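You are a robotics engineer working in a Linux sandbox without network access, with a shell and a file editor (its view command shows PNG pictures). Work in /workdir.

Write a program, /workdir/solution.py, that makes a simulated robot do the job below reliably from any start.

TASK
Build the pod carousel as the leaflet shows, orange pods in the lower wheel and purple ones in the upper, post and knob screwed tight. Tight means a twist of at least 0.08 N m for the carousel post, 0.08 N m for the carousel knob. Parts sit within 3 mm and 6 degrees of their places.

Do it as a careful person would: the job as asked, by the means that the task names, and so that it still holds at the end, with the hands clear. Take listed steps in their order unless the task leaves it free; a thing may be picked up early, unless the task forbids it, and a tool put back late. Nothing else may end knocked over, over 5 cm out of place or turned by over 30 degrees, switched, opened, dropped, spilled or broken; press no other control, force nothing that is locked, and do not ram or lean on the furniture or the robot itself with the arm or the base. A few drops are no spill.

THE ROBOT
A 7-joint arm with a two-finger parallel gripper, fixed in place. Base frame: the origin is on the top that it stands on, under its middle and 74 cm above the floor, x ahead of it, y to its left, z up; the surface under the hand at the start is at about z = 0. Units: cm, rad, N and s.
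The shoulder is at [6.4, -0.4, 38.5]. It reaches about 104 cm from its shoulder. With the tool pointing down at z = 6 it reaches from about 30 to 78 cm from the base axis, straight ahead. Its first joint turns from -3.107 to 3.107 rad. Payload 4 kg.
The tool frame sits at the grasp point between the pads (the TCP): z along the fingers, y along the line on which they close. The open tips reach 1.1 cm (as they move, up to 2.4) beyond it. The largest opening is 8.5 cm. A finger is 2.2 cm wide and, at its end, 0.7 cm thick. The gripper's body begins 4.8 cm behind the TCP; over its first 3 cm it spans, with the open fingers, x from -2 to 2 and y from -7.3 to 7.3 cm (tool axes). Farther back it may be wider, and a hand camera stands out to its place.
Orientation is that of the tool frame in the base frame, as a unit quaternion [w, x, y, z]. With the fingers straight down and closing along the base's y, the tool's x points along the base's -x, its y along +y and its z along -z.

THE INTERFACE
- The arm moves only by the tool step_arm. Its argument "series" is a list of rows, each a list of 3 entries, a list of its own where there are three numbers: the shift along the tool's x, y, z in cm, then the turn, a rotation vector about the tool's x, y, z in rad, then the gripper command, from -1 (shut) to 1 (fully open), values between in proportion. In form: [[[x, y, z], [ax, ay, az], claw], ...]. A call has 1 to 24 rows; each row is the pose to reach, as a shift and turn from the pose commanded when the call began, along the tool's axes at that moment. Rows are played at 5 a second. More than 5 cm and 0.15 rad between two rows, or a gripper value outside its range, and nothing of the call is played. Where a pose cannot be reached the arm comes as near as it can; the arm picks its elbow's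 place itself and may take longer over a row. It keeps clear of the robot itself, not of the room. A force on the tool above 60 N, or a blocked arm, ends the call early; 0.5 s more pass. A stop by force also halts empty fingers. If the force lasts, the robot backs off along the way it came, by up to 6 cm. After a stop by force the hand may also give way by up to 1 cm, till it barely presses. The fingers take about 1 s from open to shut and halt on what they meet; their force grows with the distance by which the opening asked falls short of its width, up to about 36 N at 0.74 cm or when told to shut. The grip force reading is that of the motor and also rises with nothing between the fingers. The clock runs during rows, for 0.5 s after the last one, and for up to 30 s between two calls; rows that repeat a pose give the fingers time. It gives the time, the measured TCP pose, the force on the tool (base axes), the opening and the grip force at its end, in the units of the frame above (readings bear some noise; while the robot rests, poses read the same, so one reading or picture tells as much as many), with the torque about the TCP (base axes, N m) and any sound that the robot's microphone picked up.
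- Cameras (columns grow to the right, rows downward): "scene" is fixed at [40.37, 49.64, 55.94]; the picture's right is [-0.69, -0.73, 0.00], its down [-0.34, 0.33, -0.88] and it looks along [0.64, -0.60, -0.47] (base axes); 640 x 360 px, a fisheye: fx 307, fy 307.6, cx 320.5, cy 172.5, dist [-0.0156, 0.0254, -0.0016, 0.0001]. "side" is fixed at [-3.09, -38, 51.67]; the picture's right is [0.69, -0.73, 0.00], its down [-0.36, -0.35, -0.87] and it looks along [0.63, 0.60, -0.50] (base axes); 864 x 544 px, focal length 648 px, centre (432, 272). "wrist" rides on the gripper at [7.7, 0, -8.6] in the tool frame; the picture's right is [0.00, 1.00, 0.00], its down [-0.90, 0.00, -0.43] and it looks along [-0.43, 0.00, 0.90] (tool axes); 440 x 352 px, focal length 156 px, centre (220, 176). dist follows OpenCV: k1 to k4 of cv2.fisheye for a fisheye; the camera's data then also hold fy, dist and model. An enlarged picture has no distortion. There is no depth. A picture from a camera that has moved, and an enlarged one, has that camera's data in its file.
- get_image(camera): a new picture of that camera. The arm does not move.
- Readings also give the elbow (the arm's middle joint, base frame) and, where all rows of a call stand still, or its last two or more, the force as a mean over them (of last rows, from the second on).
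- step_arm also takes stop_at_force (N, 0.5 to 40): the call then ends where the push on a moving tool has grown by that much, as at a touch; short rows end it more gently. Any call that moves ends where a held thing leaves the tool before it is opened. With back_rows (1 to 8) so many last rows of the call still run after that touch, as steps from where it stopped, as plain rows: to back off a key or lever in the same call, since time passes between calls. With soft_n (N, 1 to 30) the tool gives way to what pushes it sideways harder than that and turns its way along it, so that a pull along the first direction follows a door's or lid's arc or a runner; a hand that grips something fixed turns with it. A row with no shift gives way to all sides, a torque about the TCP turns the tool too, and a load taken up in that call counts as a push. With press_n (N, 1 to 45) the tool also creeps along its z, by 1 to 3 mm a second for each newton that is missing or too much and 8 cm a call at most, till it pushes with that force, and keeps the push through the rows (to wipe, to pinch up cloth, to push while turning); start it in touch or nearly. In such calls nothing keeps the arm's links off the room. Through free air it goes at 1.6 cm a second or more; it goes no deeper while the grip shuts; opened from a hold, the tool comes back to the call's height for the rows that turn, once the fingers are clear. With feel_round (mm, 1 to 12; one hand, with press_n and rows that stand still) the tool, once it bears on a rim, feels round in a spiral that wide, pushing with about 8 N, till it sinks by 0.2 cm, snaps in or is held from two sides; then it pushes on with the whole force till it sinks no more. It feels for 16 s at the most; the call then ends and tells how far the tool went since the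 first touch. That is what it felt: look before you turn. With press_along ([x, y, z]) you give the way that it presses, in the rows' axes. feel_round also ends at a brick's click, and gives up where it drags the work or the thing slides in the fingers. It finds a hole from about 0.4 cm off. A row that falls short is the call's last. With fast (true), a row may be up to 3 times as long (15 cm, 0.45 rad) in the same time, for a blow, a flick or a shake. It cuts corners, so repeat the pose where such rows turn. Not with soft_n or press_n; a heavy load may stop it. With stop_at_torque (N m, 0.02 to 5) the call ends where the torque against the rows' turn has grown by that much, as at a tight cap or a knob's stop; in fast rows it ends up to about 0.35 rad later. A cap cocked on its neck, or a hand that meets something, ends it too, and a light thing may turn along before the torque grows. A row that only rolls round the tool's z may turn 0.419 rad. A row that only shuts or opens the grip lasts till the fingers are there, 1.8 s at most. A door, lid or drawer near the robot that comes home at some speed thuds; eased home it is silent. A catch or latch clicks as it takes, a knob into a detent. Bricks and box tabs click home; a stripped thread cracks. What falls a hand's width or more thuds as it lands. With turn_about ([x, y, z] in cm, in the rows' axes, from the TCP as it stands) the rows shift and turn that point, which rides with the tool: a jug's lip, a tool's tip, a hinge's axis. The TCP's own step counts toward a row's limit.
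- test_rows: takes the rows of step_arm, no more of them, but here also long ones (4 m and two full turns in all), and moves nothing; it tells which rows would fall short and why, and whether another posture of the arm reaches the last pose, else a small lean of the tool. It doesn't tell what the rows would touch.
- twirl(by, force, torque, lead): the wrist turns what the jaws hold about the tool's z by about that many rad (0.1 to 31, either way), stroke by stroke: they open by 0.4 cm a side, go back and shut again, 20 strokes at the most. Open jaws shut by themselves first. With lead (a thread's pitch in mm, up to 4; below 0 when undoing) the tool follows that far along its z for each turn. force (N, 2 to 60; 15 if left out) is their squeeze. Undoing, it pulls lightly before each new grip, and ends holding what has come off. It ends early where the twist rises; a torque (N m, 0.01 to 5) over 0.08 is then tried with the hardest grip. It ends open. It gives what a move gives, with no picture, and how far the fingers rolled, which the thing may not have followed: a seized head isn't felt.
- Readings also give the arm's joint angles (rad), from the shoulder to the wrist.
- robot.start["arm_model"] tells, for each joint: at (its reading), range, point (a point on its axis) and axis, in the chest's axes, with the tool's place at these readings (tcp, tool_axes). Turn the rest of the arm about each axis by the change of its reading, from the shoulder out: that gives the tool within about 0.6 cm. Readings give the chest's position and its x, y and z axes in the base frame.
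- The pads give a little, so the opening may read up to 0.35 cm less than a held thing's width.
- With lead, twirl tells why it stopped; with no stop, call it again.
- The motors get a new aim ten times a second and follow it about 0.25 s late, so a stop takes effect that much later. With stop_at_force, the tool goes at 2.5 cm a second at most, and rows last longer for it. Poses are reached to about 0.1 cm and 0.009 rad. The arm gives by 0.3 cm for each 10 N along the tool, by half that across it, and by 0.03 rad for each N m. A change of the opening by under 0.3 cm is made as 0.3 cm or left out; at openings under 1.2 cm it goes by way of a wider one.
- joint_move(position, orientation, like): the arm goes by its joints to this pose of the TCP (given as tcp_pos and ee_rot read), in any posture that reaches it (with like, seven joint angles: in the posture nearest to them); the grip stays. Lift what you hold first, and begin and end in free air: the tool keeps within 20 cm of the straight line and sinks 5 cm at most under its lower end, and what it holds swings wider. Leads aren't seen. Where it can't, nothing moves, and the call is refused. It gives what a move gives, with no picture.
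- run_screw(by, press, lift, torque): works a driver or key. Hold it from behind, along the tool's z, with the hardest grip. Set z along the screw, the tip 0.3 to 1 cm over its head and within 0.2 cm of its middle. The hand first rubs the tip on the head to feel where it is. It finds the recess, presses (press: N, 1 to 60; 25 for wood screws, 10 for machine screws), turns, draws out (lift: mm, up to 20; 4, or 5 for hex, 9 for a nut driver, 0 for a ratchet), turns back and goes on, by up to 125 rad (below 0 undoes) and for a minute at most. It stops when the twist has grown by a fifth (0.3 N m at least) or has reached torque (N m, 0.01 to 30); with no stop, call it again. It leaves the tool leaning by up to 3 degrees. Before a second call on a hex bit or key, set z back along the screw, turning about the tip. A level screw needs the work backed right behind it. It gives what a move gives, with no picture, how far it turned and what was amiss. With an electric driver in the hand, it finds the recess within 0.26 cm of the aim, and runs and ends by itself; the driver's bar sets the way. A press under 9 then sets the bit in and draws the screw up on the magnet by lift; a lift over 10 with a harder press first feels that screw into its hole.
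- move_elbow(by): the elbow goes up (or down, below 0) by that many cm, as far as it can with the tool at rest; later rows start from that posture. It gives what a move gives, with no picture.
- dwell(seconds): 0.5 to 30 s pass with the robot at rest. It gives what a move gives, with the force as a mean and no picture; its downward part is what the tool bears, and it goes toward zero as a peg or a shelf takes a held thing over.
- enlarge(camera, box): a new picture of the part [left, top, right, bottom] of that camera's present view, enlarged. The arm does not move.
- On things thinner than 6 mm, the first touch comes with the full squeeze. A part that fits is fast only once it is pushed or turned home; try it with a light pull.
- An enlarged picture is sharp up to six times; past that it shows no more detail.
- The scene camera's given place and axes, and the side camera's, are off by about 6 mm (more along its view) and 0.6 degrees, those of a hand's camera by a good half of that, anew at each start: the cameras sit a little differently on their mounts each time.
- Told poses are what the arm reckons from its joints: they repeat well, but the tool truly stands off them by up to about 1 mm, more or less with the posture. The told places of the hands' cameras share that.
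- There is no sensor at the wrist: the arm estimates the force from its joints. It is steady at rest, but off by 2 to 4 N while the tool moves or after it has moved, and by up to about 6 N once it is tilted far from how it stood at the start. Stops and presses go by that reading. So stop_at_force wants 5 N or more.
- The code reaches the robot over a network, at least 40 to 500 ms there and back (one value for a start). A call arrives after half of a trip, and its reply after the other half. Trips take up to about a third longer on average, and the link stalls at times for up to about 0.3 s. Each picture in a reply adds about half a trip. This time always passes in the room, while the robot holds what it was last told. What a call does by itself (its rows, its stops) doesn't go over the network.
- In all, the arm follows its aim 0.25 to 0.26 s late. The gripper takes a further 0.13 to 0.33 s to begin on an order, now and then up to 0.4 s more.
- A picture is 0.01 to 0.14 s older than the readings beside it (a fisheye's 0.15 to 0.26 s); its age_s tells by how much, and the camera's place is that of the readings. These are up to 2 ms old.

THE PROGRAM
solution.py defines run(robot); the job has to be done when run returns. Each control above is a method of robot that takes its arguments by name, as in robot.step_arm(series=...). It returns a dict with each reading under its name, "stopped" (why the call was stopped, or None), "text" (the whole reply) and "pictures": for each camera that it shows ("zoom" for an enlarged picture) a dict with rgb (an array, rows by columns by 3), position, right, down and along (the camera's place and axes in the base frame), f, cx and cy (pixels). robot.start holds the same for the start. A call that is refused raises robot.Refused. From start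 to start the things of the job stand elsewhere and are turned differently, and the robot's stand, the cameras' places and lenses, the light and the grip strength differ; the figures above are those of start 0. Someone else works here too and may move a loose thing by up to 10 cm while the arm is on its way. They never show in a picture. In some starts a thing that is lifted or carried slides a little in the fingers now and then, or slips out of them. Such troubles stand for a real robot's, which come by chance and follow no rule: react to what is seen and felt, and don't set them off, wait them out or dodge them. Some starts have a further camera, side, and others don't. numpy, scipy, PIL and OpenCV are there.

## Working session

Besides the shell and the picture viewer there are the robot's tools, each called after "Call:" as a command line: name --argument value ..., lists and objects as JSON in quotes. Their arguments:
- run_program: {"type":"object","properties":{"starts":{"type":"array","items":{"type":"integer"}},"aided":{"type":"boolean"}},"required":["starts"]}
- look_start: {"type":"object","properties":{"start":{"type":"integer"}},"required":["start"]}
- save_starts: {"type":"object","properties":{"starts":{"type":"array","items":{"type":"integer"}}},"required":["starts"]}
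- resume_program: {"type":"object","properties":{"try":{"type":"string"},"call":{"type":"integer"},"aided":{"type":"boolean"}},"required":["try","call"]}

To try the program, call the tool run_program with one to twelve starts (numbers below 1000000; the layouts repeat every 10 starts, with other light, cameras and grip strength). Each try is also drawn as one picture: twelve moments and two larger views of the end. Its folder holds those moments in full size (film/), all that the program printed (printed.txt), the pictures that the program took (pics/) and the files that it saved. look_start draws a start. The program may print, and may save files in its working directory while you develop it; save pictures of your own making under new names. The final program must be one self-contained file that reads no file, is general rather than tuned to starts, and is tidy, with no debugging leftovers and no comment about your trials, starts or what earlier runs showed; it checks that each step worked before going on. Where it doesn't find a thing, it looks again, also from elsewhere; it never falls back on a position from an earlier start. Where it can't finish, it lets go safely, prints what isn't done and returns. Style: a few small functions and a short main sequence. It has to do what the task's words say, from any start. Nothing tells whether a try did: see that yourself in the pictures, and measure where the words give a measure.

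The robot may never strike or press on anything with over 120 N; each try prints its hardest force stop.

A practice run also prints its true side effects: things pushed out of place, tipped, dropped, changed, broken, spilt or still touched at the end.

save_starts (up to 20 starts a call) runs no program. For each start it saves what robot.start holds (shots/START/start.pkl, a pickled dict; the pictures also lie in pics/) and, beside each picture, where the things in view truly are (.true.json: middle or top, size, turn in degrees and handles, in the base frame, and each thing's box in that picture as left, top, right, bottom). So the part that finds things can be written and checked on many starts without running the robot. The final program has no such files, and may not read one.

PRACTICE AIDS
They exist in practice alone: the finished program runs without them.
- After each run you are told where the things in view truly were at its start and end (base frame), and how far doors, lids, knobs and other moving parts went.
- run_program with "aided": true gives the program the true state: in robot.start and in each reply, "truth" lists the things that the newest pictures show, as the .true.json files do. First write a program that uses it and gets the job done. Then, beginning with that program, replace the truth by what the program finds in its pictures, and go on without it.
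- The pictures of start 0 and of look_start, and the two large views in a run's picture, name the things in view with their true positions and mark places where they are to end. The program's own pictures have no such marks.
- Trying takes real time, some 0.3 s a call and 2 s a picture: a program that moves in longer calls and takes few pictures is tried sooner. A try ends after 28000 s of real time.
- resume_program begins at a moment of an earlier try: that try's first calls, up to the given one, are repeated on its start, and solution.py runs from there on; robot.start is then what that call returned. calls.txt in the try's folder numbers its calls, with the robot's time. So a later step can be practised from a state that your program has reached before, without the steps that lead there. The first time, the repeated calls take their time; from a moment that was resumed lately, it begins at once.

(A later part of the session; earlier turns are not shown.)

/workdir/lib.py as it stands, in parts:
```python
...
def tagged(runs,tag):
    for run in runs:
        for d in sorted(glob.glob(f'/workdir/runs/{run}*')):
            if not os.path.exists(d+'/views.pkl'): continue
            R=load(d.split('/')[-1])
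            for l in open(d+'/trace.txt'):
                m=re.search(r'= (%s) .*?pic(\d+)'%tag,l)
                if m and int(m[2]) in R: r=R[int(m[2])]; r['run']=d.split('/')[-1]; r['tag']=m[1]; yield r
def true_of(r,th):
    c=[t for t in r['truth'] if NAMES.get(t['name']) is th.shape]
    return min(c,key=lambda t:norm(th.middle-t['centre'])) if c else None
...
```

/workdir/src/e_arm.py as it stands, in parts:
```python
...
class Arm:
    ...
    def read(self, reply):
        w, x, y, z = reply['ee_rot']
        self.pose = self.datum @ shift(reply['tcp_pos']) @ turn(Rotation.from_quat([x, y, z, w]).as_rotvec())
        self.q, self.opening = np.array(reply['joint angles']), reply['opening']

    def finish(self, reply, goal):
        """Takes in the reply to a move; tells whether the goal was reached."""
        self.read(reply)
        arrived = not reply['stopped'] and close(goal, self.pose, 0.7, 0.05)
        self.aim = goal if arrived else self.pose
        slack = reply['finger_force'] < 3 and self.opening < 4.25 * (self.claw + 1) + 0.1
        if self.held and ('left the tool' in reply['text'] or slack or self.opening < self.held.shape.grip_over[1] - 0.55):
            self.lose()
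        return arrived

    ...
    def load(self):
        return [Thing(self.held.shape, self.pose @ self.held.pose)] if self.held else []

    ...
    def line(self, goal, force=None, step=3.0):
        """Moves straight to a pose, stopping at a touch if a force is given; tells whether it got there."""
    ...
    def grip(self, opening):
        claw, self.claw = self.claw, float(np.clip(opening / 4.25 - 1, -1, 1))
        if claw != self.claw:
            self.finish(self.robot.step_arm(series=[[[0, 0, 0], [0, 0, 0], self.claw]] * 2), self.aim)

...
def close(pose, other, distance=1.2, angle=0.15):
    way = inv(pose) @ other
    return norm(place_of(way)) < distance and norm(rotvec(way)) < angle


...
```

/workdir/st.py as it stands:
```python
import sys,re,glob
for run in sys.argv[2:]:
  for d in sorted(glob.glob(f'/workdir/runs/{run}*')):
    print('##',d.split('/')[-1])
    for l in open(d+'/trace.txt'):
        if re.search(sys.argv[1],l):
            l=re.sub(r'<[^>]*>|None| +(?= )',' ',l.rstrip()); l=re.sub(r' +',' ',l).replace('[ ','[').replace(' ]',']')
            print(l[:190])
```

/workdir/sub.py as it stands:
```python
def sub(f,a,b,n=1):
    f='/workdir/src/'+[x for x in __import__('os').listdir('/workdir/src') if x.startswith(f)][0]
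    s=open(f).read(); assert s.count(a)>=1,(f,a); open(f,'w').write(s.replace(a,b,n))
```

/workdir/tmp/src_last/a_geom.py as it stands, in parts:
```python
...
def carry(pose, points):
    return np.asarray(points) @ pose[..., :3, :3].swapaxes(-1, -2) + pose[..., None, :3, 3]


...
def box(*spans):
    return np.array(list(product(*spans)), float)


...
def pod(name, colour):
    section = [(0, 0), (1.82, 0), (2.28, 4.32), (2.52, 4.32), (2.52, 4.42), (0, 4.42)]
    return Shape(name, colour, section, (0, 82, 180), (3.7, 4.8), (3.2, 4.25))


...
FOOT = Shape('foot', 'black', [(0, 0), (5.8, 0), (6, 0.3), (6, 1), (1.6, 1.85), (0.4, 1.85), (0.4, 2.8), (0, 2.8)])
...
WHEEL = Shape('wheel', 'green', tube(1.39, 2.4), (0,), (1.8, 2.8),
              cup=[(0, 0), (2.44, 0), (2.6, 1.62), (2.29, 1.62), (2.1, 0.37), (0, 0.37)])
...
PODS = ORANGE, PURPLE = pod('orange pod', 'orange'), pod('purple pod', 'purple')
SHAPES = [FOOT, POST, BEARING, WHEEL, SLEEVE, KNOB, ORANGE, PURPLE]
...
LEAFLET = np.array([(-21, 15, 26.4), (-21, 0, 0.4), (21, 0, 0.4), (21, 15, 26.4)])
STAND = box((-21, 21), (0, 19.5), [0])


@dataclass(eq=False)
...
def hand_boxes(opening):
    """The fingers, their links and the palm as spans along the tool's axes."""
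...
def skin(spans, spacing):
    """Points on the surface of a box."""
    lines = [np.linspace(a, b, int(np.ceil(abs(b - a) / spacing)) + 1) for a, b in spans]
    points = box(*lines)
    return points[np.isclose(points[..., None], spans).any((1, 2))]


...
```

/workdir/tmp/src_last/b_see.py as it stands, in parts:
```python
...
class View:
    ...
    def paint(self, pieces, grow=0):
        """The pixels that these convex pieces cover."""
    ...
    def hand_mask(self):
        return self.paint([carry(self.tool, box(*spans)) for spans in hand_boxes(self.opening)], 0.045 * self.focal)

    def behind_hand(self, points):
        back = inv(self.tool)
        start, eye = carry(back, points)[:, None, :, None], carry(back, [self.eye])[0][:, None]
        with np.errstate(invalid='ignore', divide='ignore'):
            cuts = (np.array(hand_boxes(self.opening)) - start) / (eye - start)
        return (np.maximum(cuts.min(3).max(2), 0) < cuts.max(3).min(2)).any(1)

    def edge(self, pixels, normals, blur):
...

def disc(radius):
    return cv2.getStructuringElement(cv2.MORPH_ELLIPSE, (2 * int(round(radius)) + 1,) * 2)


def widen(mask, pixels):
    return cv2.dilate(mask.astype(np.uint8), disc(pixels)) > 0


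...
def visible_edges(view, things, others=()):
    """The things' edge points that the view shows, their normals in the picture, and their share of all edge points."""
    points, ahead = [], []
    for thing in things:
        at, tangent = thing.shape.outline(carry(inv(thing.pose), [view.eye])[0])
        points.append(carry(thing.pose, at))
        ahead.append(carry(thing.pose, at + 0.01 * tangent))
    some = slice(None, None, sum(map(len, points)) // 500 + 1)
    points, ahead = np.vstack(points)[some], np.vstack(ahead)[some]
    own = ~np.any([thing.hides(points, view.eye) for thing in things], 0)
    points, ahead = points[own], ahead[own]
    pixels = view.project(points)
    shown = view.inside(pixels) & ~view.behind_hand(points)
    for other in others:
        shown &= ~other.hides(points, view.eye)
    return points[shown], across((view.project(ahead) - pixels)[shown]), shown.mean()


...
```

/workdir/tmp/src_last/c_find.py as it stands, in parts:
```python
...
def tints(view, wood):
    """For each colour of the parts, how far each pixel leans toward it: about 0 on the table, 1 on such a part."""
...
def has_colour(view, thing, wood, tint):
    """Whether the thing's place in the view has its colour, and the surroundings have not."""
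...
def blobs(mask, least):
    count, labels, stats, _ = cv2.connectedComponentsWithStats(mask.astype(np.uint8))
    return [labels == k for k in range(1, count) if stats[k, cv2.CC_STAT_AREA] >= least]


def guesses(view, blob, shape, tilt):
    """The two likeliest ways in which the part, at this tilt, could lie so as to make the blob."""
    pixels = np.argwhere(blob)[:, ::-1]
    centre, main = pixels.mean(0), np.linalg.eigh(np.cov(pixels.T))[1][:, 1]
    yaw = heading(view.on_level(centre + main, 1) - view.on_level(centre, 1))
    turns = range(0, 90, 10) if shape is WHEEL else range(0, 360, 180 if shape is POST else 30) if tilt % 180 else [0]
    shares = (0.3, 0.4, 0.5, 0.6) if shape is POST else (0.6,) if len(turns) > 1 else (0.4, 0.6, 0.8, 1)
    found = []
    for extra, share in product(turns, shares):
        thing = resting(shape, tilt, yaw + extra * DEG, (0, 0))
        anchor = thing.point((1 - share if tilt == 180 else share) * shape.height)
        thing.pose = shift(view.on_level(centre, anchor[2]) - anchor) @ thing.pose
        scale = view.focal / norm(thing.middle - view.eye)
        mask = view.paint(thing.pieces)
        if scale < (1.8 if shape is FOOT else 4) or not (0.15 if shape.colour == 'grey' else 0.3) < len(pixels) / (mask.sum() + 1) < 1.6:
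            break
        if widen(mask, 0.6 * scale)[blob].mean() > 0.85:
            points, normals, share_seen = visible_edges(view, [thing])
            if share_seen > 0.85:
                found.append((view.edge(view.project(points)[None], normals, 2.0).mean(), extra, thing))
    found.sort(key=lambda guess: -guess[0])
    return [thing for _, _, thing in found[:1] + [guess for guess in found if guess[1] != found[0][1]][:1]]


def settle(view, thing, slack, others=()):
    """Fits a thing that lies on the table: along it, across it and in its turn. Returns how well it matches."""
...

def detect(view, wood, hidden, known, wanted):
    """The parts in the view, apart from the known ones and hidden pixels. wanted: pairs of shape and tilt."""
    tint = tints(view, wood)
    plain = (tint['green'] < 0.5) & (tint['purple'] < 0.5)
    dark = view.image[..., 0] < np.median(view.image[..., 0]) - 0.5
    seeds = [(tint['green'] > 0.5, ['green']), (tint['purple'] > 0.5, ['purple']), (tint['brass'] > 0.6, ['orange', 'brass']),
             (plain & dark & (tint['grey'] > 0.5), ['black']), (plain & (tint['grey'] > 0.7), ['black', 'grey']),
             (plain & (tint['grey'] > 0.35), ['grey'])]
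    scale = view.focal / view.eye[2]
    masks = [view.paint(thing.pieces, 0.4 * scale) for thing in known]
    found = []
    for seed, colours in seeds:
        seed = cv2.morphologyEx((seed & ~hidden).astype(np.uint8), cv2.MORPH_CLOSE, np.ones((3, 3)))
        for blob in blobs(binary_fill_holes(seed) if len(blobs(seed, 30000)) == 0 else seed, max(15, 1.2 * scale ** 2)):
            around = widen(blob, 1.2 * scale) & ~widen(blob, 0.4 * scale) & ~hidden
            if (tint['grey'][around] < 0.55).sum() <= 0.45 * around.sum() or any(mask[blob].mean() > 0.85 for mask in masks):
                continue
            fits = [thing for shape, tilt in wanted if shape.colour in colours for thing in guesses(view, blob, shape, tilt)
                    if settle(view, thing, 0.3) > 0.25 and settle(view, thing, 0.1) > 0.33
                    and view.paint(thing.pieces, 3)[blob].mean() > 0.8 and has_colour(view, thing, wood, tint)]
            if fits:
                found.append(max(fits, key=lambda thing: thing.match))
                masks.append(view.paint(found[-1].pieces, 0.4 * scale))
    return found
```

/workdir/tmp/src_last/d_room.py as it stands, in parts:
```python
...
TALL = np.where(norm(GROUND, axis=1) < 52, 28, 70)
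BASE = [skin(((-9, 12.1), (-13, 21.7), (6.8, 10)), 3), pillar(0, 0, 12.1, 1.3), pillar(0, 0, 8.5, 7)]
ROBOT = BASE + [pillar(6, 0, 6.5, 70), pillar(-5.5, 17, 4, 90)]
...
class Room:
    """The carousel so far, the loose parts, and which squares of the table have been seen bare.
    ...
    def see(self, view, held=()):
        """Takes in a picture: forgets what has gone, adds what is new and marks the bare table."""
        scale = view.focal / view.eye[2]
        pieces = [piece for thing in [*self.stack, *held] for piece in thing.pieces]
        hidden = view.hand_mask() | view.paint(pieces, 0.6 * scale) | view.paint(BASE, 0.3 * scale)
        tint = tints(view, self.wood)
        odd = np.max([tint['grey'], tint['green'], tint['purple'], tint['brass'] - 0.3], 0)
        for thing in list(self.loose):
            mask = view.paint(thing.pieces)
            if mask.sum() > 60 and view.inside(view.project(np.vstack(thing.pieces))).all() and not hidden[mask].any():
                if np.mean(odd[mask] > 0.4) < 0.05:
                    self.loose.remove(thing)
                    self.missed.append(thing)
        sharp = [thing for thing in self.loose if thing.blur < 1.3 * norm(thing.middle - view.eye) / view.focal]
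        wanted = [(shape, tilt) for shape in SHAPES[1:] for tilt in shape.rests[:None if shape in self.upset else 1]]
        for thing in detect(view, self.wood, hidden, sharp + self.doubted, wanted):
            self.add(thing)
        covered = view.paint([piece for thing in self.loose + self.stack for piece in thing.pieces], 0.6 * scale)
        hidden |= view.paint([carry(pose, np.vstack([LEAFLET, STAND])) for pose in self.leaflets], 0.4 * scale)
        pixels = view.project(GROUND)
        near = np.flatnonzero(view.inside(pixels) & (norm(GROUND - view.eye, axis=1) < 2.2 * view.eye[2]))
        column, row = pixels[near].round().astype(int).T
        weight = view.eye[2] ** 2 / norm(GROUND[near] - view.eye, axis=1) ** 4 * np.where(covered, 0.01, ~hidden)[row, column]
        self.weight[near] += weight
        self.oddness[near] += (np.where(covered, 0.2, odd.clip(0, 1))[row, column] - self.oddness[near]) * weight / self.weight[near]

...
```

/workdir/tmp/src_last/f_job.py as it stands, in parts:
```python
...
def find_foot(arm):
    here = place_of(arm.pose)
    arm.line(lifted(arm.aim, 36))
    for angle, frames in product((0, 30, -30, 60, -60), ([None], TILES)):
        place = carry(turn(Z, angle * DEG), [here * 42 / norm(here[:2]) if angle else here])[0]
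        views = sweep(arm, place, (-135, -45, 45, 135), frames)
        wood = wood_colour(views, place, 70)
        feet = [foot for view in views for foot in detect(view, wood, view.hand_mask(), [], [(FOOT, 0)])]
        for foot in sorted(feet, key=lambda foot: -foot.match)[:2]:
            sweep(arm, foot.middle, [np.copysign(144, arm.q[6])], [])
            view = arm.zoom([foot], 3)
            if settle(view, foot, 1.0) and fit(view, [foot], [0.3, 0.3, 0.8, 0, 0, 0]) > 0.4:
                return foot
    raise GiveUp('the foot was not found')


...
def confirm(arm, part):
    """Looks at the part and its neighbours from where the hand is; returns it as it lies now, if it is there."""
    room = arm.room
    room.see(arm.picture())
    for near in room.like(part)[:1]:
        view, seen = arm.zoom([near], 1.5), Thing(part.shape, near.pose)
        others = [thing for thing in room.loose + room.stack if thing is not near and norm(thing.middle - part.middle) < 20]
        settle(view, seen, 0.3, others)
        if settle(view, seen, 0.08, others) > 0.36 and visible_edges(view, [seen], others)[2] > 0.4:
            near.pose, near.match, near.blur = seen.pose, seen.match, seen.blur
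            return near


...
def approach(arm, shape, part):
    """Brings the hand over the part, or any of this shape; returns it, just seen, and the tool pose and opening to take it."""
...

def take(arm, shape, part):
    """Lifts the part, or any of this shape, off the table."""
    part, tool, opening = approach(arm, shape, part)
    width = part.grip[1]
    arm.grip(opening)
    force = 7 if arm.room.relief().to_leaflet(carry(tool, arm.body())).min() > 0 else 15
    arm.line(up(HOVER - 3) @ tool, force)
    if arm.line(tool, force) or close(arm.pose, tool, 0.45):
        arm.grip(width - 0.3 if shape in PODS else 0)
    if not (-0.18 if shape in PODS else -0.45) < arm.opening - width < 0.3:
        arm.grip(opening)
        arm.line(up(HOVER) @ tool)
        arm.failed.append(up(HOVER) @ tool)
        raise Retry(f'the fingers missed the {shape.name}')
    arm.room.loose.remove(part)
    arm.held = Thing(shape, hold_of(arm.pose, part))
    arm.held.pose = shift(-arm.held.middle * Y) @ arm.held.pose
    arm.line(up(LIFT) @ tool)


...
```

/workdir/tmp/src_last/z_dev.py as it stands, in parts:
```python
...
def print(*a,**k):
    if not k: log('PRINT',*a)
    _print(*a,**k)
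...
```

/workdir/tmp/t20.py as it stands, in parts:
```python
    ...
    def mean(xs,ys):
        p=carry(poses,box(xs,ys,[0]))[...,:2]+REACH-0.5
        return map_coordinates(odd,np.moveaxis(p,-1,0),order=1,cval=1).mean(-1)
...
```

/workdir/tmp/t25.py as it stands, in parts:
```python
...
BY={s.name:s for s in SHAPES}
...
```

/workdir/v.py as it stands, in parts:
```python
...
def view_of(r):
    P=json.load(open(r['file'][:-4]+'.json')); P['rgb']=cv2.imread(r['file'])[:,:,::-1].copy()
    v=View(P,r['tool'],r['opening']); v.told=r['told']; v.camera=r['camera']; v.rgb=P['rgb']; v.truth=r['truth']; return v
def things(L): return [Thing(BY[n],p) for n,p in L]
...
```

View /workdir/tmp/a.png

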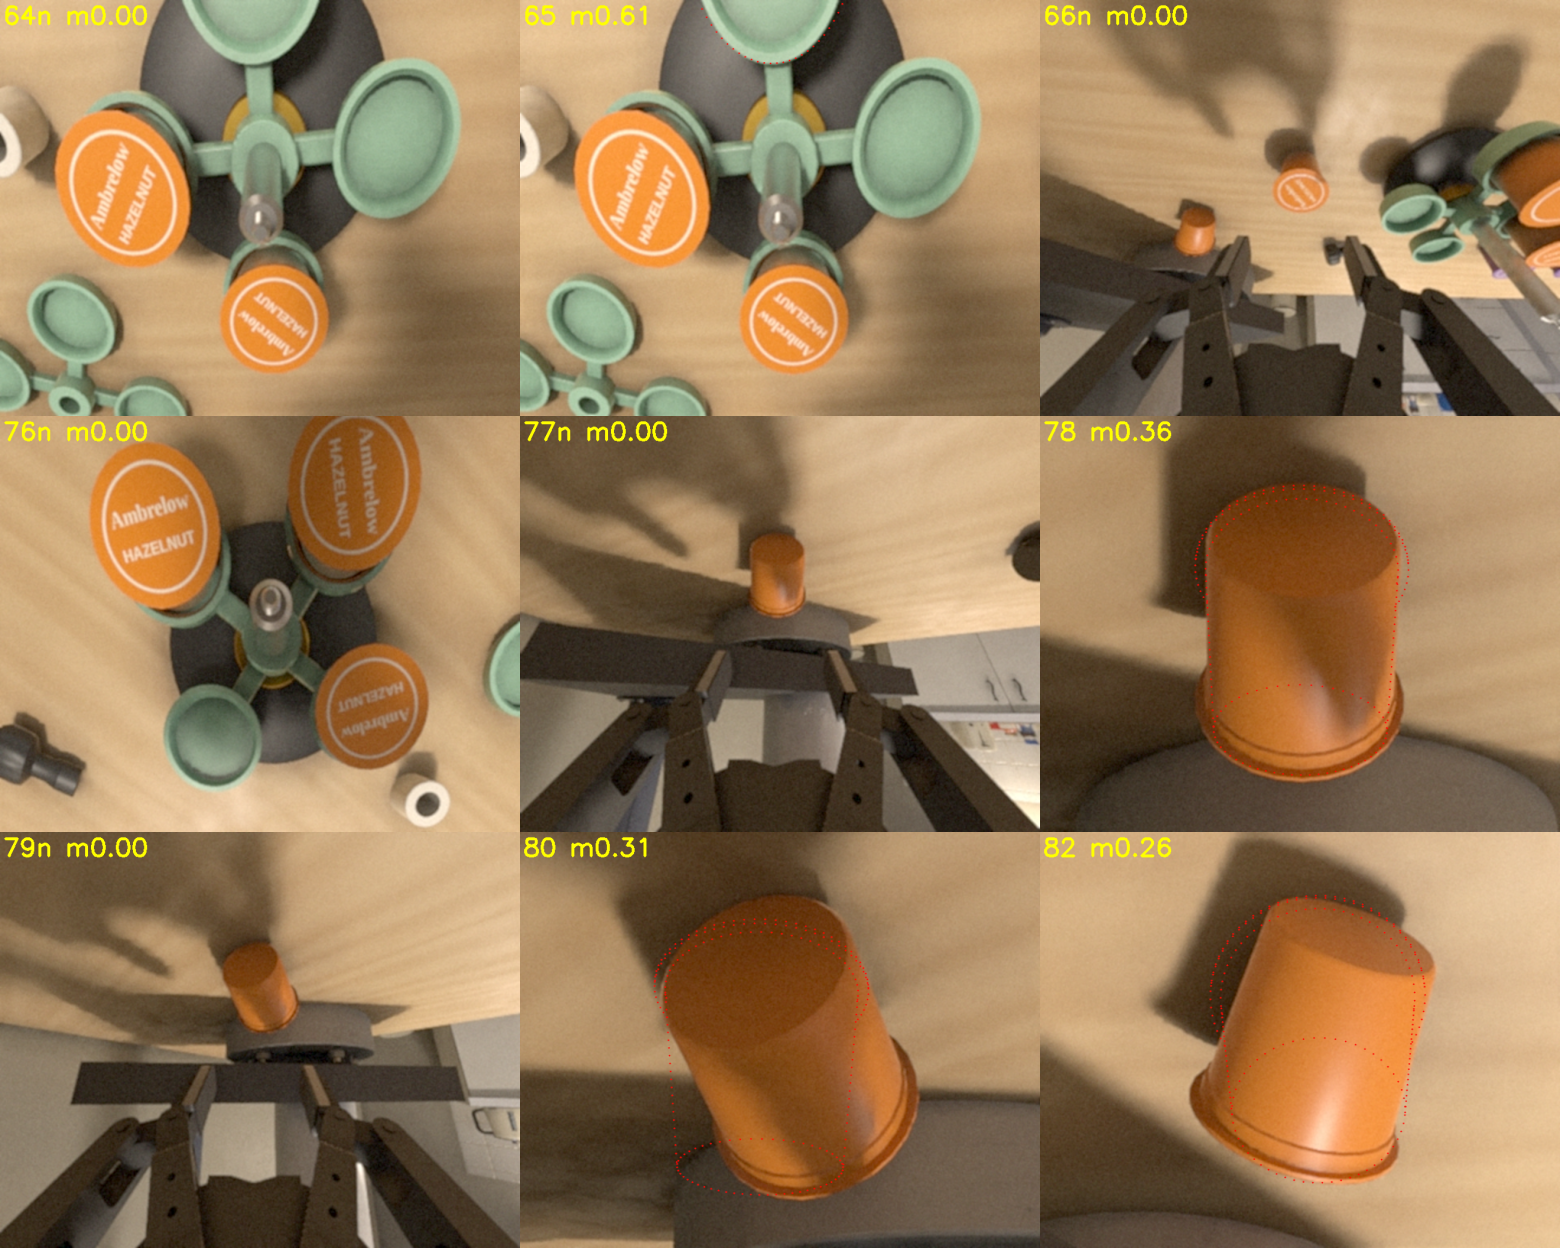

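```bash
cd /workdir; export OMP_NUM_THREADS=1; cat > tmp/t41.py <<'E'
exec(open('/workdir/lib.py').read())
for r in tagged(['01[0-5]'],'confirm'):
    if not r['fits']: continue
    m,L,_=r['fits'][-1]; th=things(L)[0]; t=true_of(r,th)
    if th.shape in PODS and m<.46 and r['run']!='010_start24': print(r['run'],r['pic'],round(m,2),round(th.pose[2,2],1),t and (t['tilt'],round(norm(th.middle-t['centre']),2)))
from collections import defaultdict
S=defaultdict(list)
for r in tagged(['012','015'],'locate_carousel'):
    v=view_of(r); st=things(r['stack'])
    for m,L,B in r['fits']:
        if len(L)==1 and L[0][0]!='foot':
            th=things(L)[0]
            if th.shape is WHEEL and abs(L[0][1][:2,3]-B[0][1][:2,3]).max()<1e-6: continue
            oth=[t for t in st if norm(t.middle-th.middle)>.6 or t.shape is not th.shape]
            t=true_of(r,th); S[th.shape.name].append((round(visible_edges(v,[th],oth)[2],2),round(m,2),bool(t and norm(th.middle-t['centre'])<.6)))
for k,v in S.items(): print(k,len(v),'least share',[x for x in sorted(v)[:5]],'low true',sorted(x[1] for x in v if x[2])[:4],'false',[x[:2] for x in v if not x[2]][:9])
E
python tmp/t41.py | sed 's/np.float64//g'
```

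```text
010_start31 55 0.32 1.0 (0, (0.17))
010_start31 61 0.28 1.0 (0, (0.15))
010_start31 67 0.32 1.0 (0, (0.13))
010_start31 73 0.31 1.0 (0, (0.21))
010_start31 91 0.33 1.0 (0, (0.14))
010_start31 93 0.28 1.0 (0, (0.12))
010_start31 99 0.27 1.0 (0, (0.21))
010_start31 105 0.26 1.0 (0, (0.15))
010_start31 111 0.29 1.0 (0, (0.15))
010_start31 113 0.28 1.0 (0, (0.18))
012_start34 65 0.23 0.1 (82, (0.19))
012_start34 69 0.28 0.1 (82, (0.12))
015_start39 78 0.36 -1.0 (82, (0.71))
015_start39 80 0.31 -1.0 (82, (1.41))
015_start39 82 0.26 -1.0 (82, (0.48))
015_start39 84 0.26 -1.0 (82, (0.79))
015_start41 79 0.45 -1.0 (180, (0.31))
015_start41 94 0.45 -1.0 (180, (0.26))
015_start56 66 0.44 -1.0 (180, (0.31))
post 17 least share [((1.0), 0.48, True), ((1.0), 0.56, True), ((1.0), 0.58, True), ((1.0), 0.59, True), ((1.0), 0.6, True)] low true [0.48, 0.56, 0.58, 0.59] false []
bearing 16 least share [((0.7), 0.76, True), ((0.75), 0.63, True), ((0.75), 0.79, True), ((0.76), 0.63, True), ((0.76), 0.66, True)] low true [0.61, 0.62, 0.62, 0.63] false []
wheel 28 least share [((0.78), 0.51, True), ((0.78), 0.54, True), ((0.79), 0.54, True), ((0.8), 0.62, True), ((0.81), 0.5, True)] low true [0.5, 0.51, 0.51, 0.52] false []
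orange pod 208 least share [((0.35), 0.56, False), ((0.35), 0.61, False), ((0.45), 0.77, True), ((0.46), 0.66, True), ((0.46), 0.74, True)] low true [0.54, 0.55, 0.56, 0.58] false [((0.35), 0.56), ((0.35), 0.61), ((1.0), 0.14), ((1.0), 0.1), ((1.0), 0.3), ((1.0), 0.25), ((1.0), 0.31), ((0.9), 0.19)]
sleeve 13 least share [((0.81), 0.61, True), ((0.82), 0.64, True), ((0.82), 0.68, True), ((0.83), 0.5, True), ((0.83), 0.53, True)] low true [0.5, 0.5, 0.53, 0.54] false []
purple pod 168 least share [((0.39), 0.8, True), ((0.39), 0.81, True), ((0.39), 0.81, True), ((0.4), 0.7, True), ((0.4), 0.73, True)] low true [0.57, 0.57, 0.59, 0.6] false []
knob 12 least share [((1.0), 0.47, True), ((1.0), 0.48, True), ((1.0), 0.52, True), ((1.0), 0.53, True), ((1.0), 0.53, True)] low true [0.47, 0.48, 0.52, 0.53] false []
```

```bash
cd /workdir; export OMP_NUM_THREADS=1; python st.py 'PRINT|TRUTH|= confirm' 012_start34 | awk '$1>150' | head -30; python v.py 012_start34 3 480 64n 65 67 68n 69 71
```

```text
160 401 = confirm pic47 m0.65 err[0.03 0.14 0.01] tilt 0/0
163 404 = confirm pic49 m0.64 err[-0.04 0.13 0.01] tilt 0/0
166 407 = confirm pic51 m0.65 err[0.02 0.12 0.01] tilt 0/0
187 440 = confirm pic56 m0.59 err[-0.06 0.04 0.01] tilt 0/0
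192 449 TRUTH hazelnut coffee pod [22.9, 6.6, 2.1] tilt 81 nearest known [21.6, 0.7, 2.2]
192 449 TRUTH carousel knob [29.4, 3.8, 1.5] tilt 78 nearest known [28.4, 4.6, 1.5]
192 449 PRINT Trying again: the orange pod left the fingers
193 452 TRUTH hazelnut coffee pod [12.9, 6.9, 2.1] tilt 82 nearest known [15.9, 16.4, 2.2]
193 452 TRUTH carousel knob [31.0, 1.7, 1.5] tilt 77 nearest known [29.4, 3.8, 1.5]
196 453 = confirm pic58 m0.59 err[-0.04 0.07 0.01] tilt 0/0
197 456 TRUTH hazelnut coffee pod [7.6, 20.1, 2.2] tilt 0 nearest known [15.9, 16.4, 2.2]
201 463 PRINT Trying again: the fingers missed the orange pod
205 467 = confirm pic59 m0.11
208 470 = confirm pic60 m0.22
210 472 = confirm pic61 m0.18
213 476 = confirm pic63 m0.58 err[0.08 0.12 0.1] tilt 82/82
217 482 = confirm pic65 m0.23
221 488 = confirm pic67 m0.54 err[0.11 0.03 0.1] tilt 82/82
224 499 = confirm pic69 m0.28
227 503 = confirm pic71 m0.49 err[0.08 -0.08 0.1] tilt 82/82
231 515 = confirm pic73 m0.57 err[0.08 0.12 0.1] tilt 82/82
235 526 PRINT Trying again: a move was refused
236 526 PRINT Trying again: a move was refused
237 526 PRINT Trying again: a move was refused
238 526 PRINT Trying again: a move was refused
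239 526 PRINT Trying again: a move was refused
240 526 PRINT Trying again: a move was refused
241 526 PRINT Trying again: a move was refused
242 526 PRINT Trying again: a move was refused
243 526 PRINT Trying again: a move was refused
```

View /workdir/tmp/a.png

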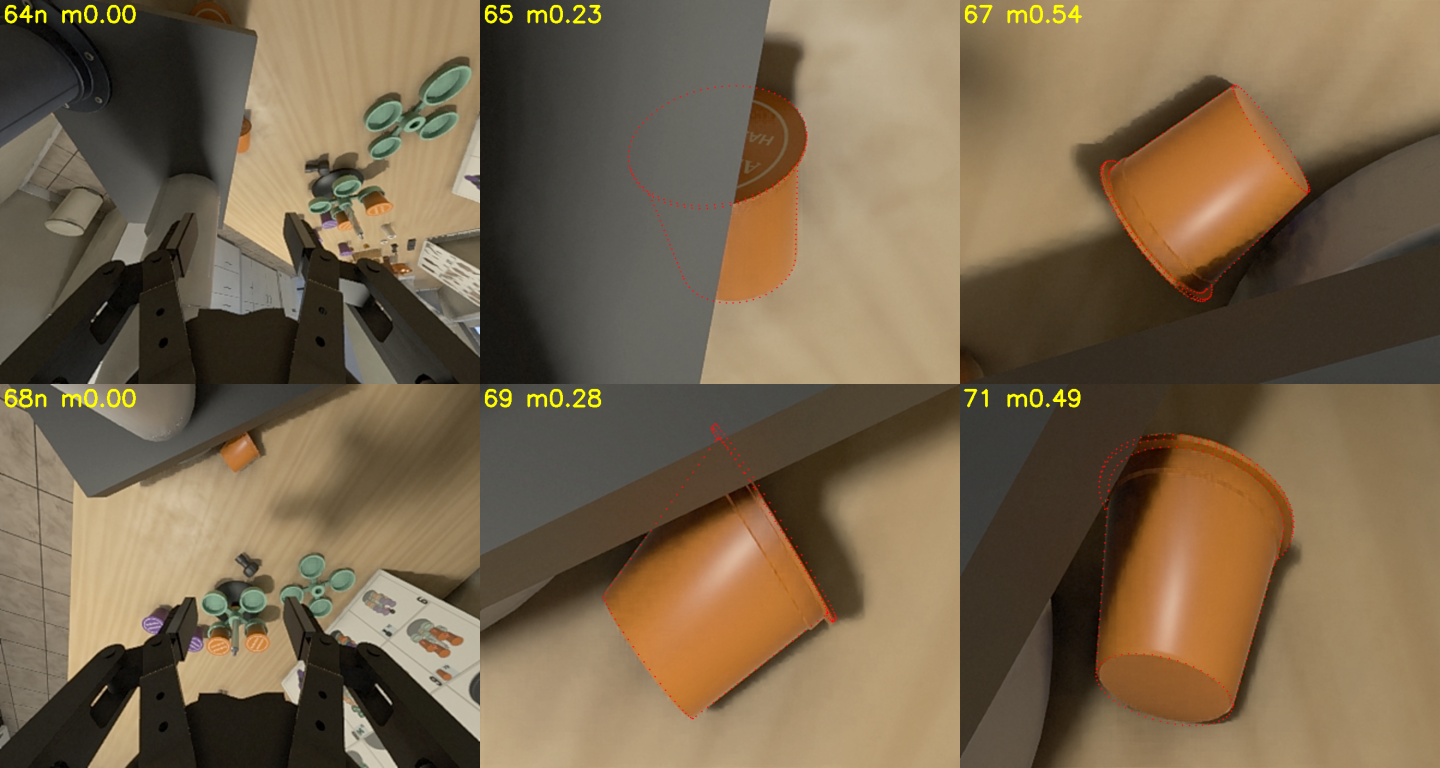

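```bash
cd /workdir; export OMP_NUM_THREADS=1; cp -r src tmp/src_015; python - <<'E'
exec(open('sub.py').read())
# A: grip
sub('a',"(3.7, 4.8), (3.2, 4.25))","(3.7, 4.8), (3.2, 4.55))")
sub('e',"""        self.q, self.opening = np.array(reply['joint angles']), reply['opening']
""","""        self.q, self.opening, self.squeeze = np.array(reply['joint angles']), reply['opening'], reply['finger_force']
""")
sub('e',"slack = reply['finger_force'] < 3 and","slack = self.squeeze < 3 and")
sub('f','''def take(arm, shape, part):
    """Lifts the part, or any of this shape, off the table."""
    part, tool, opening = approach(arm, shape, part)
    width = part.grip[1]
    arm.grip(opening)
''','''def clasp(arm, part):
    """Shuts the fingers on the part, on a pod only as far as it takes; tells whether they hold it as they should."""
    for opening in (4.5, 4.1) if part.shape in PODS else [0]:
        arm.grip(opening)
        if arm.squeeze > 10:
            return -0.45 < arm.opening - part.grip[1] < 0.3
    return False


def take(arm, shape, part):
    """Lifts the part, or any of this shape, off the table."""
    part, tool, opening = approach(arm, shape, part)
    arm.grip(opening)
''')
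sub('f','''    if arm.line(tool, force) or close(arm.pose, tool, 0.45):
        arm.grip(width - 0.3 if shape in PODS else 0)
    if not (-0.18 if shape in PODS else -0.45) < arm.opening - width < 0.3:
''','''    if not ((arm.line(tool, force) or close(arm.pose, tool, 0.45)) and clasp(arm, part)):
''')
E
grep -h -A3 "stop_at_force=7 .* o [56]\.[0-9]* g" runs/015_*/trace.txt | grep "step_  p" | awk '{o=$(NF-2); g=$NF; if (o>4.2 && o<5.2 && g>0.5) print o,g}' | sort -n | awk '{printf "%s/%s ",$1,$2}' | cut -c1-1500
```

```text
4.56/17.5 4.56/17.6 4.6/28.9 4.6/29.6 4.6/29.8 4.6/30.5 4.61/19.6 4.61/20.3 4.61/20.6 4.61/20.7 4.61/20.8 4.61/20.9 4.61/21.1 4.61/21.3 4.61/21.3 4.61/22.2 4.64/20.8 4.64/20.8 4.64/21.0 4.64/21.1 4.64/21.2 4.64/29.5 4.64/30.1 4.64/30.5 4.64/30.8 4.67/21.5 4.67/21.8 4.67/30.2 4.67/30.8 4.67/33.1 4.67/37.9 4.67/38.1 4.68/24.5 4.71/16.6 4.71/16.8 4.72/17.2 4.72/17.5 4.72/20.9 4.72/21.0 4.72/38.2 4.75/17.1 4.75/17.3 4.76/18.5 4.76/18.6 4.76/19.9 4.76/20.2 4.77/17.1 4.77/17.3 4.77/17.4 4.77/17.5 4.79/17.9 4.79/18.8 4.8/16.5 4.8/16.6 4.8/16.8 4.8/17.0 4.8/17.1 4.8/17.1 4.8/17.1 4.8/17.3 4.8/17.3 4.8/17.4 4.8/17.4 4.8/17.4 4.8/17.5 4.8/17.5 4.8/17.6 4.8/17.6 4.8/17.6 4.8/17.6 4.8/17.9 4.8/18.1 4.8/18.5 4.8/18.6 4.81/15.6 4.81/15.9 4.81/16.0 4.81/16.2 4.81/16.2 4.81/16.2 4.82/17.1 4.82/17.1 4.82/17.2 4.82/17.3 4.82/17.6 4.82/17.8 4.82/18.0 4.82/18.1 4.82/18.3 4.82/18.3 4.82/18.3 4.82/18.5 4.83/16.9 4.83/17.2 4.83/17.3 4.83/17.4 4.83/17.4 4.83/17.4 4.83/17.5 4.83/17.5 4.83/17.8 4.83/18.1 4.83/18.3 4.83/18.4 4.83/18.5 4.83/18.5 4.83/18.6 4.83/18.6 4.83/18.6 4.83/18.6 4.83/18.7 4.83/18.9 4.83/20.8 4.83/21.0 4.84/15.6 4.84/15.8 4.84/15.8 4.84/16.0 4.84/16.0 4.84/16.0 4.84/16.3 4.84/16.5 4.84/16.8 4.84/16.8 4.84/16.9 4.84/17.0 4.84/17.1 4.84/17.1 4.84/17.1 4.84/17.2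 4.84/17.3 4.84/17.4 4.84/17.5 4.84/17.5 4.84/17.5 4.84/17.5 4.84/17.5 4.84/17.6 4.84/17.8 4.84/17.8 4.84/17.9 4.84/18.0 4.84/18.0 4.84/18.0 4.84/18.0 4.84/18.0 4.84/18.1 4.84/18.1 4.84/18.1 4.84/18.2 4.84/18.2 4.84/18.2 4.84/1
```

```bash
cd /workdir; export OMP_NUM_THREADS=1; python - <<'E'
exec(open('sub.py').read())
# plate as an occluder
sub('a',"STAND = box((-21, 21), (0, 19.5), [0])\n","STAND = box((-21, 21), (0, 19.5), [0])\nPLATE = ((-9, 12.1), (-13, 21.7), (6.8, 10))   # the robot's base plate, which overhangs the table\n")
sub('d',"skin(((-9, 12.1), (-13, 21.7), (6.8, 10)), 3)","skin(PLATE, 3)")
sub('b','''    def behind_hand(self, points):
        back = inv(self.tool)
        start, eye = carry(back, points)[:, None, :, None], carry(back, [self.eye])[0][:, None]
        with np.errstate(invalid='ignore', divide='ignore'):
            cuts = (np.array(hand_boxes(self.opening)) - start) / (eye - start)
        return (np.maximum(cuts.min(3).max(2), 0) < cuts.max(3).min(2)).any(1)
''','''    def behind_robot(self, points):
        back = inv(self.tool)
        return (behind(carry(back, points), carry(back, [self.eye])[0], hand_boxes(self.opening))
                | behind(points, self.eye, [PLATE]))
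''')
sub('b','''def disc(radius):''','''def behind(points, eye, boxes):
    """Which of the points the boxes hide from an eye."""
    points = points[:, None, :, None]
    with np.errstate(invalid='ignore', divide='ignore'):
        cuts = (np.array(boxes) - points) / (eye[:, None] - points)
    return (np.maximum(cuts.min(3).max(2), 0) < np.minimum(cuts.max(3).min(2), 1)).any(1)


def disc(radius):''')
sub('b',"view.behind_hand(points)","view.behind_robot(points)")
sub('d',"view.behind_hand(points)","view.behind_robot(points)")
# C
sub('d','''        hidden = view.hand_mask() | view.paint(pieces, 0.6 * scale) | view.paint(BASE, 0.3 * scale)
        tint = tints(view, self.wood)
        odd = np.max([tint['grey'], tint['green'], tint['purple'], tint['brass'] - 0.3], 0)
''','''        tint = tints(view, self.wood)
        odd = np.max([tint['grey'], tint['green'], tint['purple'], tint['brass'] - 0.3], 0)
        base = view.paint(BASE, 0.3 * scale) & (np.maximum(tint['purple'], tint['brass']) < 0.5)
        hidden = view.hand_mask() | view.paint(pieces, 0.6 * scale) | base
''')
# D
sub('c','''def guesses(view, blob, shape, tilt):
    """The two likeliest ways in which the part, at this tilt, could lie so as to make the blob."""
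    pixels = np.argwhere(blob)[:, ::-1]
    centre, main = pixels.mean(0), np.linalg.eigh(np.cov(pixels.T))[1][:, 1]
''','''def long_axis(blob):
    """The blob's centre and the direction in which it is longest."""
    pixels = np.argwhere(blob)[:, ::-1]
    return pixels.mean(0), np.linalg.eigh(np.cov(pixels.T))[1][:, 1]


def splits(blob, masks, least):
    """The blob and then, in case it is made of things that touch, its halves and what the masks leave of it by then."""
    yield blob
    centre, main = long_axis(blob)
    side = (np.indices(blob.shape[::-1]).T - centre) @ main > 0
    yield from blobs(blob & side, least) + blobs(blob & ~side, least)
    if np.any([mask[blob] for mask in masks]):
        yield from blobs(blob & ~np.any(masks, 0), least)


def guesses(view, blob, shape, tilt):
    """The two likeliest ways in which the part, at this tilt, could lie so as to make the blob."""
    centre, main = long_axis(blob)
''')
sub('c',"< len(pixels) / (mask.sum() + 1) <","< blob.sum() / (mask.sum() + 1) <")
old=open('src/c_find.py').read(); i=old.index('def detect')
new='''def explain(view, blob, wanted, wood, tint):
    """The one of the wanted parts that makes the blob best, if any does."""
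    scale = view.focal / view.eye[2]
    fits = [thing for shape, tilt in wanted for thing in guesses(view, blob, shape, tilt)
            if settle(view, thing, 0.3) > 0.25 and settle(view, thing, 0.1) > 0.33
            and view.paint(thing.pieces, 3)[blob].mean() > 0.8 and has_colour(view, thing, wood, tint)]
    return max(fits, key=lambda thing: thing.match, default=None)


def detect(view, wood, hidden, known, shapes, upset=()):
    """Parts of these shapes in the view, apart from known ones and hidden pixels. Upset shapes may lie in any way."""
    tint = tints(view, wood)
    plain = (tint['green'] < 0.5) & (tint['purple'] < 0.5)
    dark = view.image[..., 0] < np.median(view.image[..., 0]) - 0.5
    seeds = [(tint['green'] > 0.5, ['green']), (tint['purple'] > 0.5, ['purple']), (tint['brass'] > 0.6, ['orange', 'brass']),
             (plain & dark & (tint['grey'] > 0.5), ['black']), (plain & (tint['grey'] > 0.7), ['black', 'grey']),
             (plain & (tint['grey'] > 0.35), ['grey'])]
    scale = view.focal / view.eye[2]
    masks, least, found = [view.paint(thing.pieces, 0.4 * scale) for thing in known], max(15, 1.2 * scale ** 2), []
    for seed, colours in seeds:
        wanted = [(shape, tilt) for shape in shapes if shape.colour in colours
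                  for tilt in shape.rests[:None if shape in upset else 1]]
        seed = cv2.morphologyEx((seed & ~hidden).astype(np.uint8), cv2.MORPH_CLOSE, np.ones((3, 3)))
        for whole in blobs(seed if blobs(seed, 30000) else binary_fill_holes(seed), least):
            around = widen(whole, 1.2 * scale) & ~widen(whole, 0.4 * scale) & ~hidden
            if (tint['grey'][around] < 0.55).sum() <= 0.45 * around.sum():
                continue
            for blob in splits(whole, masks, least) if any(shape in upset for shape, _ in wanted) else [whole]:
                if all(mask[blob].mean() < 0.85 for mask in masks) and (thing := explain(view, blob, wanted, wood, tint)):
                    found.append(thing)
                    masks.append(view.paint(thing.pieces, 0.4 * scale))
    return found
'''.replace("    scale = view.focal / view.eye[2]\n    fits","    fits")
open('src/c_find.py','w').write(old[:i]+new)
sub('d','''        wanted = [(shape, tilt) for shape in SHAPES[1:] for tilt in shape.rests[:None if shape in self.upset else 1]]
        for thing in detect(view, self.wood, hidden, sharp + self.doubted, wanted):''','''        for thing in detect(view, self.wood, hidden, sharp + self.doubted, SHAPES[1:], self.upset):''')
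sub('f',"[], [(FOOT, 0)])]","[], [FOOT])]")
# E
sub('f',"if settle(view, seen, 0.08, others) > 0.36 and visible_edges(view, [seen], others)[2] > 0.4:","if settle(view, seen, 0.08, others) > (0.41 if part.shape in PODS else 0.33) and visible_edges(view, [seen], others)[2] > 0.4:")
E
cat > tmp/t42.py <<'E'
exec(open('/workdir/lib.py').read())
run=sys.argv[1]; R=load(run); ups=[BY[n.replace('_',' ')] for n in sys.argv[2].split(',')]
for pic in map(int,sys.argv[3:]):
    r=R[pic]; v=view_of(r); room=Room(things(r['stack']),r['wood']); room.upset=set(ups)
    room.loose=[]; t0=time.time(); room.see(v,things(r['load']))
    out=[]
    for th in room.loose:
        t=true_of(r,th); e=norm(th.middle-t['centre']) if t else 99
        if th.shape.colour in [u.colour for u in ups]+['orange'] or e>1.5: out.append('%s%s m%.2f e%.1f'%(th.shape.name[:3],'L' if th.lying else 'O' if th.pose[2,2]<0 else '',th.match,e))
    print(pic,'%.1fs'%(time.time()-t0),'; '.join(out))
E
python tmp/t42.py 015_start37 bearing 46 47 48 49 50 51 52 53 56 57 58 59 60 61; python tmp/t42.py 015_start39 orange_pod 66 77 79 81 83;  python tmp/t42.py 012_start34 orange_pod 62 64 66 68 70 72
```

```text
46 1.2s ora m0.57 e0.1; bea m0.55 e0.1; ora m0.61 e0.0
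47 1.4s ora m0.54 e0.2; ora m0.57 e0.3; bea m0.68 e0.1; ora m0.62 e0.1
48 1.8s ora m0.58 e0.1; bea m0.55 e0.1; ora m0.61 e0.1
49 1.4s ora m0.54 e0.2; ora m0.56 e0.3; bea m0.68 e0.1; ora m0.63 e0.1
50 0.9s ora m0.66 e0.1; bea m0.70 e0.1; ora m0.67 e0.1; ora m0.65 e0.0
51 0.9s ora m0.53 e0.2; bea m0.69 e0.1; ora m0.63 e0.1; ora m0.63 e0.1
52 0.0s 
53 0.2s ora m0.59 e0.1
56 1.0s ora m0.75 e0.0; ora m0.66 e0.1; bea m0.51 e0.1; ora m0.59 e0.1
57 1.1s ora m0.70 e0.1; ora m0.60 e0.1; ora m0.60 e0.1
58 0.1s 
59 0.1s 
60 0.7s ora m0.78 e0.1; ora m0.36 e4.1; ora m0.53 e0.1; ora m0.55 e0.0
61 0.7s ora m0.70 e0.1; ora m0.58 e0.1; bea m0.65 e0.1; ora m0.52 e0.6
66 0.9s ora m0.60 e0.1; oraL m0.64 e0.1
77 0.6s oraL m0.57 e0.1
79 0.4s oraL m0.59 e0.2
81 0.7s oraO m0.61 e0.5
83 0.8s oraL m0.65 e0.2
62 1.5s oraL m0.58 e0.6
64 0.3s 
66 0.6s oraL m0.64 e0.1; oraO m0.40 e2.4
68 0.7s oraO m0.41 e1.2
70 0.7s oraL m0.70 e0.1
72 0.5s oraL m0.65 e0.2
```

```bash
cd /workdir; export OMP_NUM_THREADS=1; grep -h "= survey" runs/01[2-5]*/trace.txt | grep -o "<[a-z ]*\[[^>]*>" | sed 's/\[.*\]//; s/[<>]//g' | awk '{m=$NF; $NF=""; print $0,m}' | sort | awk '{k=$1; n[k]++; if(n[k]<=6) s[k]=s[k]" "$NF} END{for(k in s) print k,n[k],s[k]}'; cat tmp/t11.py; cat tmp/t35.py; sed -n 1,30p tmp/t25.py
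```

```text
orange 80  m0.50 m0.50 m0.52 m0.52 m0.52 m0.53
wheel 40  m0.45 m0.45 m0.45 m0.45 m0.46 m0.46
purple 80  m0.53 m0.56 m0.57 m0.57 m0.57 m0.58
bearing 21  m0.34 m0.52 m0.52 m0.53 m0.54 m0.57
knob 20  m0.48 m0.49 m0.54 m0.54 m0.55 m0.55
post 20  m0.34 m0.35 m0.37 m0.37 m0.38 m0.39
sleeve 20  m0.48 m0.48 m0.49 m0.51 m0.51 m0.51
exec(open('dv.py').read())
RM=pickle.load(open('tmp/rooms.pkl','rb')); BY={s.name:s for s in SHAPES}
def room_of(s):
    th=[Thing(BY[n],p,m) for n,p,m in RM[s][0]]; r=Room(th[:1],RM[s][6],RM[s][2]); r.loose=th[1:]; r.oddness,r.table,r.floor=RM[s][1].copy(),RM[s][3],RM[s][4]; return r
def jitter(r,rng):
    for t in list(r.loose):
        r.loose.remove(t); c=r.clearings().reshape(250,250); new=t
        for _ in range(40):
            xy=t.middle[:2]+rng.uniform(-1,1,2)*(3 if t.shape is WHEEL else 14); n=resting(t.shape,t.shape.rests[0],rng.uniform(0,7),xy); n.match=.5
            i=(np.vstack(n.pieces)[:,:2]+125).astype(int)
            if c[i[:,0],i[:,1]].min()>2.5 and norm(n.middle-[6,0,0])<90: new=n; break
        r.loose.append(new)
def dry(r,quiet):
    arm=Arm.__new__(Arm); arm.room=r; arm.held=None; arm.failed=[]; arm.aim=up(99); arm.q=joints(shift(r.stack[0].point(25))@pointing(0,0)); out=[]; n=0
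    while (S:=still_to_do(r.stack)) and n<30:
        n+=1; early=in_the_way(r); part=early or search(arm,S[0]); sh=part.shape; tool,op=plan_grasp(arm,part,999)
        if op is None: out.append(f'{sh.name[:4]} NOGRASP {part.middle.round()} {part.pose[:3,2].round(1)}'); r.loose.remove(part); r.stack.append(Thing(sh,carousel_seats(r.stack,sh).poses[0])); continue
        c0=rate(r.relief(),tool[None],op,HOVER)[0]; r.loose.remove(part); arm.held=Thing(sh,hold_of(tool,part))
        d,seats=best_way(arm,ways_on(r,part)); c,seat=seats.best(r.relief(),sh,arm.held.pose); arm.held=None
        if not quiet or c0>6 or c>6 or early: out.append('%s%s%s r%d y%d l%d ro%d %.1f/%.1f'%('EARLY '*bool(early),sh.name[:2],'*'*(d//8),norm(part.middle),heading(tool[:3,0]-tool[:3,2]*0+0)/DEG,np.degrees(np.arctan2(tool[2,0],-tool[2,2])).round(),np.degrees(tool[2,1]),c0,c))
        (r.loose if d else r.stack).append(Thing(sh,seat,.5))
    return n,'|'.join(out)
if __name__=='__main__':
  for a in sys.argv[1:]:
    s=int(a); r=room_of(s%100); t0=time.time()
    if s>=100: jitter(r,np.random.default_rng(s))
    print(s,*dry(r,True),flush=True)
exec(open('lib.py').read())
def one(run,step,shape,tilt,rng):
    arm=restore(f'runs/{run}/state_{step}_*'); r=arm.room; r.loose=[t for t in r.loose if t.shape is not shape]; c=r.clearings()
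    G=GROUND[(c>(7.5 if shape is POST else 4))&(norm(GROUND-r.stack[0].middle,axis=1)<38)&(norm(GROUND-r.stack[0].middle,axis=1)>11)]
    p=resting(shape,tilt,rng.uniform(0,7),G[rng.integers(len(G))]); p.match=.5; r.loose.append(p); out=[f'{shape.name[:4]}{tilt} {p.middle[:2].round()}']
    for n in range(6):
        part=search(arm,shape)
        for lim in(6,12,24,48,96):
            tool,op=plan_grasp(arm,part,lim)
            if op: break
        else: return ' '.join(out)+' NOGRASP'
        r.loose.remove(part); arm.held=Thing(shape,hold_of(tool,part)); d,seats=best_way(arm,ways_on(r,part)); c,seat=seats.best(r.relief(),shape,arm.held.pose); arm.held=None
        out.append('L%d d%d c%.0f'%(lim,d,c))
        if not d: return ' '.join(out)
        r.loose.append(Thing(shape,seat,.5))
    return ' '.join(out)+' LOOP'
rng=np.random.default_rng(int(sys.argv[1]))
for run in ('012_start30','012_start35','012_start46'):
    for step,shape,tilt in ((1,POST,94),(5,ORANGE,82),(5,ORANGE,180),(8,SLEEVE,90),(11,PURPLE,82),(11,PURPLE,180),(14,KNOB,78),(14,KNOB,180)):
        print(run[-2:],one(run,step,shape,tilt,rng),flush=True)
exec(open('dv.py').read())
import zlib
BY={s.name:s for s in SHAPES}
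def restore(f):
    un=lambda v:Thing(BY[v[1]],v[2],**v[3]) if v[0]=='T' else BY[v[1]] if v[0]=='S' else {'list':list,'set':set}[v[1]](map(un,v[2])) if v[0]=='L' else v[1]
    arm=Arm.__new__(Arm); arm.room=Room.__new__(Room)
    for o,d in zip((arm,arm.room),pickle.loads(zlib.decompress(open(glob.glob(f)[0],'rb').read()))): o.__dict__.update({k:un(v) for k,v in d.items()})
    arm.room.table=arm.room.table>0; arm.room.floor=arm.room.floor>0; [o.__dict__.setdefault(k,[]) for o,k in((arm,"failed"),(arm.room,"missed"),(arm.room,"fallen"))]; return arm
def desc(T): return '%s yaw%d lean%d'%(T[:3,3].round(1),np.degrees(heading(np.cross(Z,T[:3,1]))),np.degrees(np.arctan2(T[2,0],-T[2,2])).round())
if __name__=='__main__':
    arm=restore('runs/011*/state_2_*'); p=search(arm,BEARING)
    for lim in (6,12,24,48):
        t0=time.time(); t,o=plan_grasp(arm,p,lim); r=arm.room.relief()
        print(lim,round(time.time()-t0,1),o and (desc(t),o,r.to_leaflet(carry(t,hand_points(round(o,1)))).min(),rate(r,t[None],o,7)))
    arm=restore('runs/011*/state_1_*'); p=search(arm,POST); s=table_seats(arm.room,p,0); print([(P[:2,3].round().tolist(),float(c.round(1))) for P,c in zip(s.poses[::12],s.costs[::12])])
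    arm.opening=2.2
    arm.aim=arm.pose=shift([45.89,-36.01,11.15])@pointing(heading(np.array([.6,-1.45])),64*DEG); arm.q=joints(arm.aim); print(arm.q)
    for yaw in(-105,29):
        t0=time.time(); st,w=arm.route(shift([46.5,-37.5,17.35])@pointing(yaw*DEG,0)); w0=np.vstack([joints(st),w])
        print(round(time.time()-t0,1),st[:3,3],[desc(tool_at(q)) for q in w],arm.room.relief().danger(carry(tool_at(np.linspace(w0[:-1],w0[1:],9).reshape(-1,7)),arm.body())))
```

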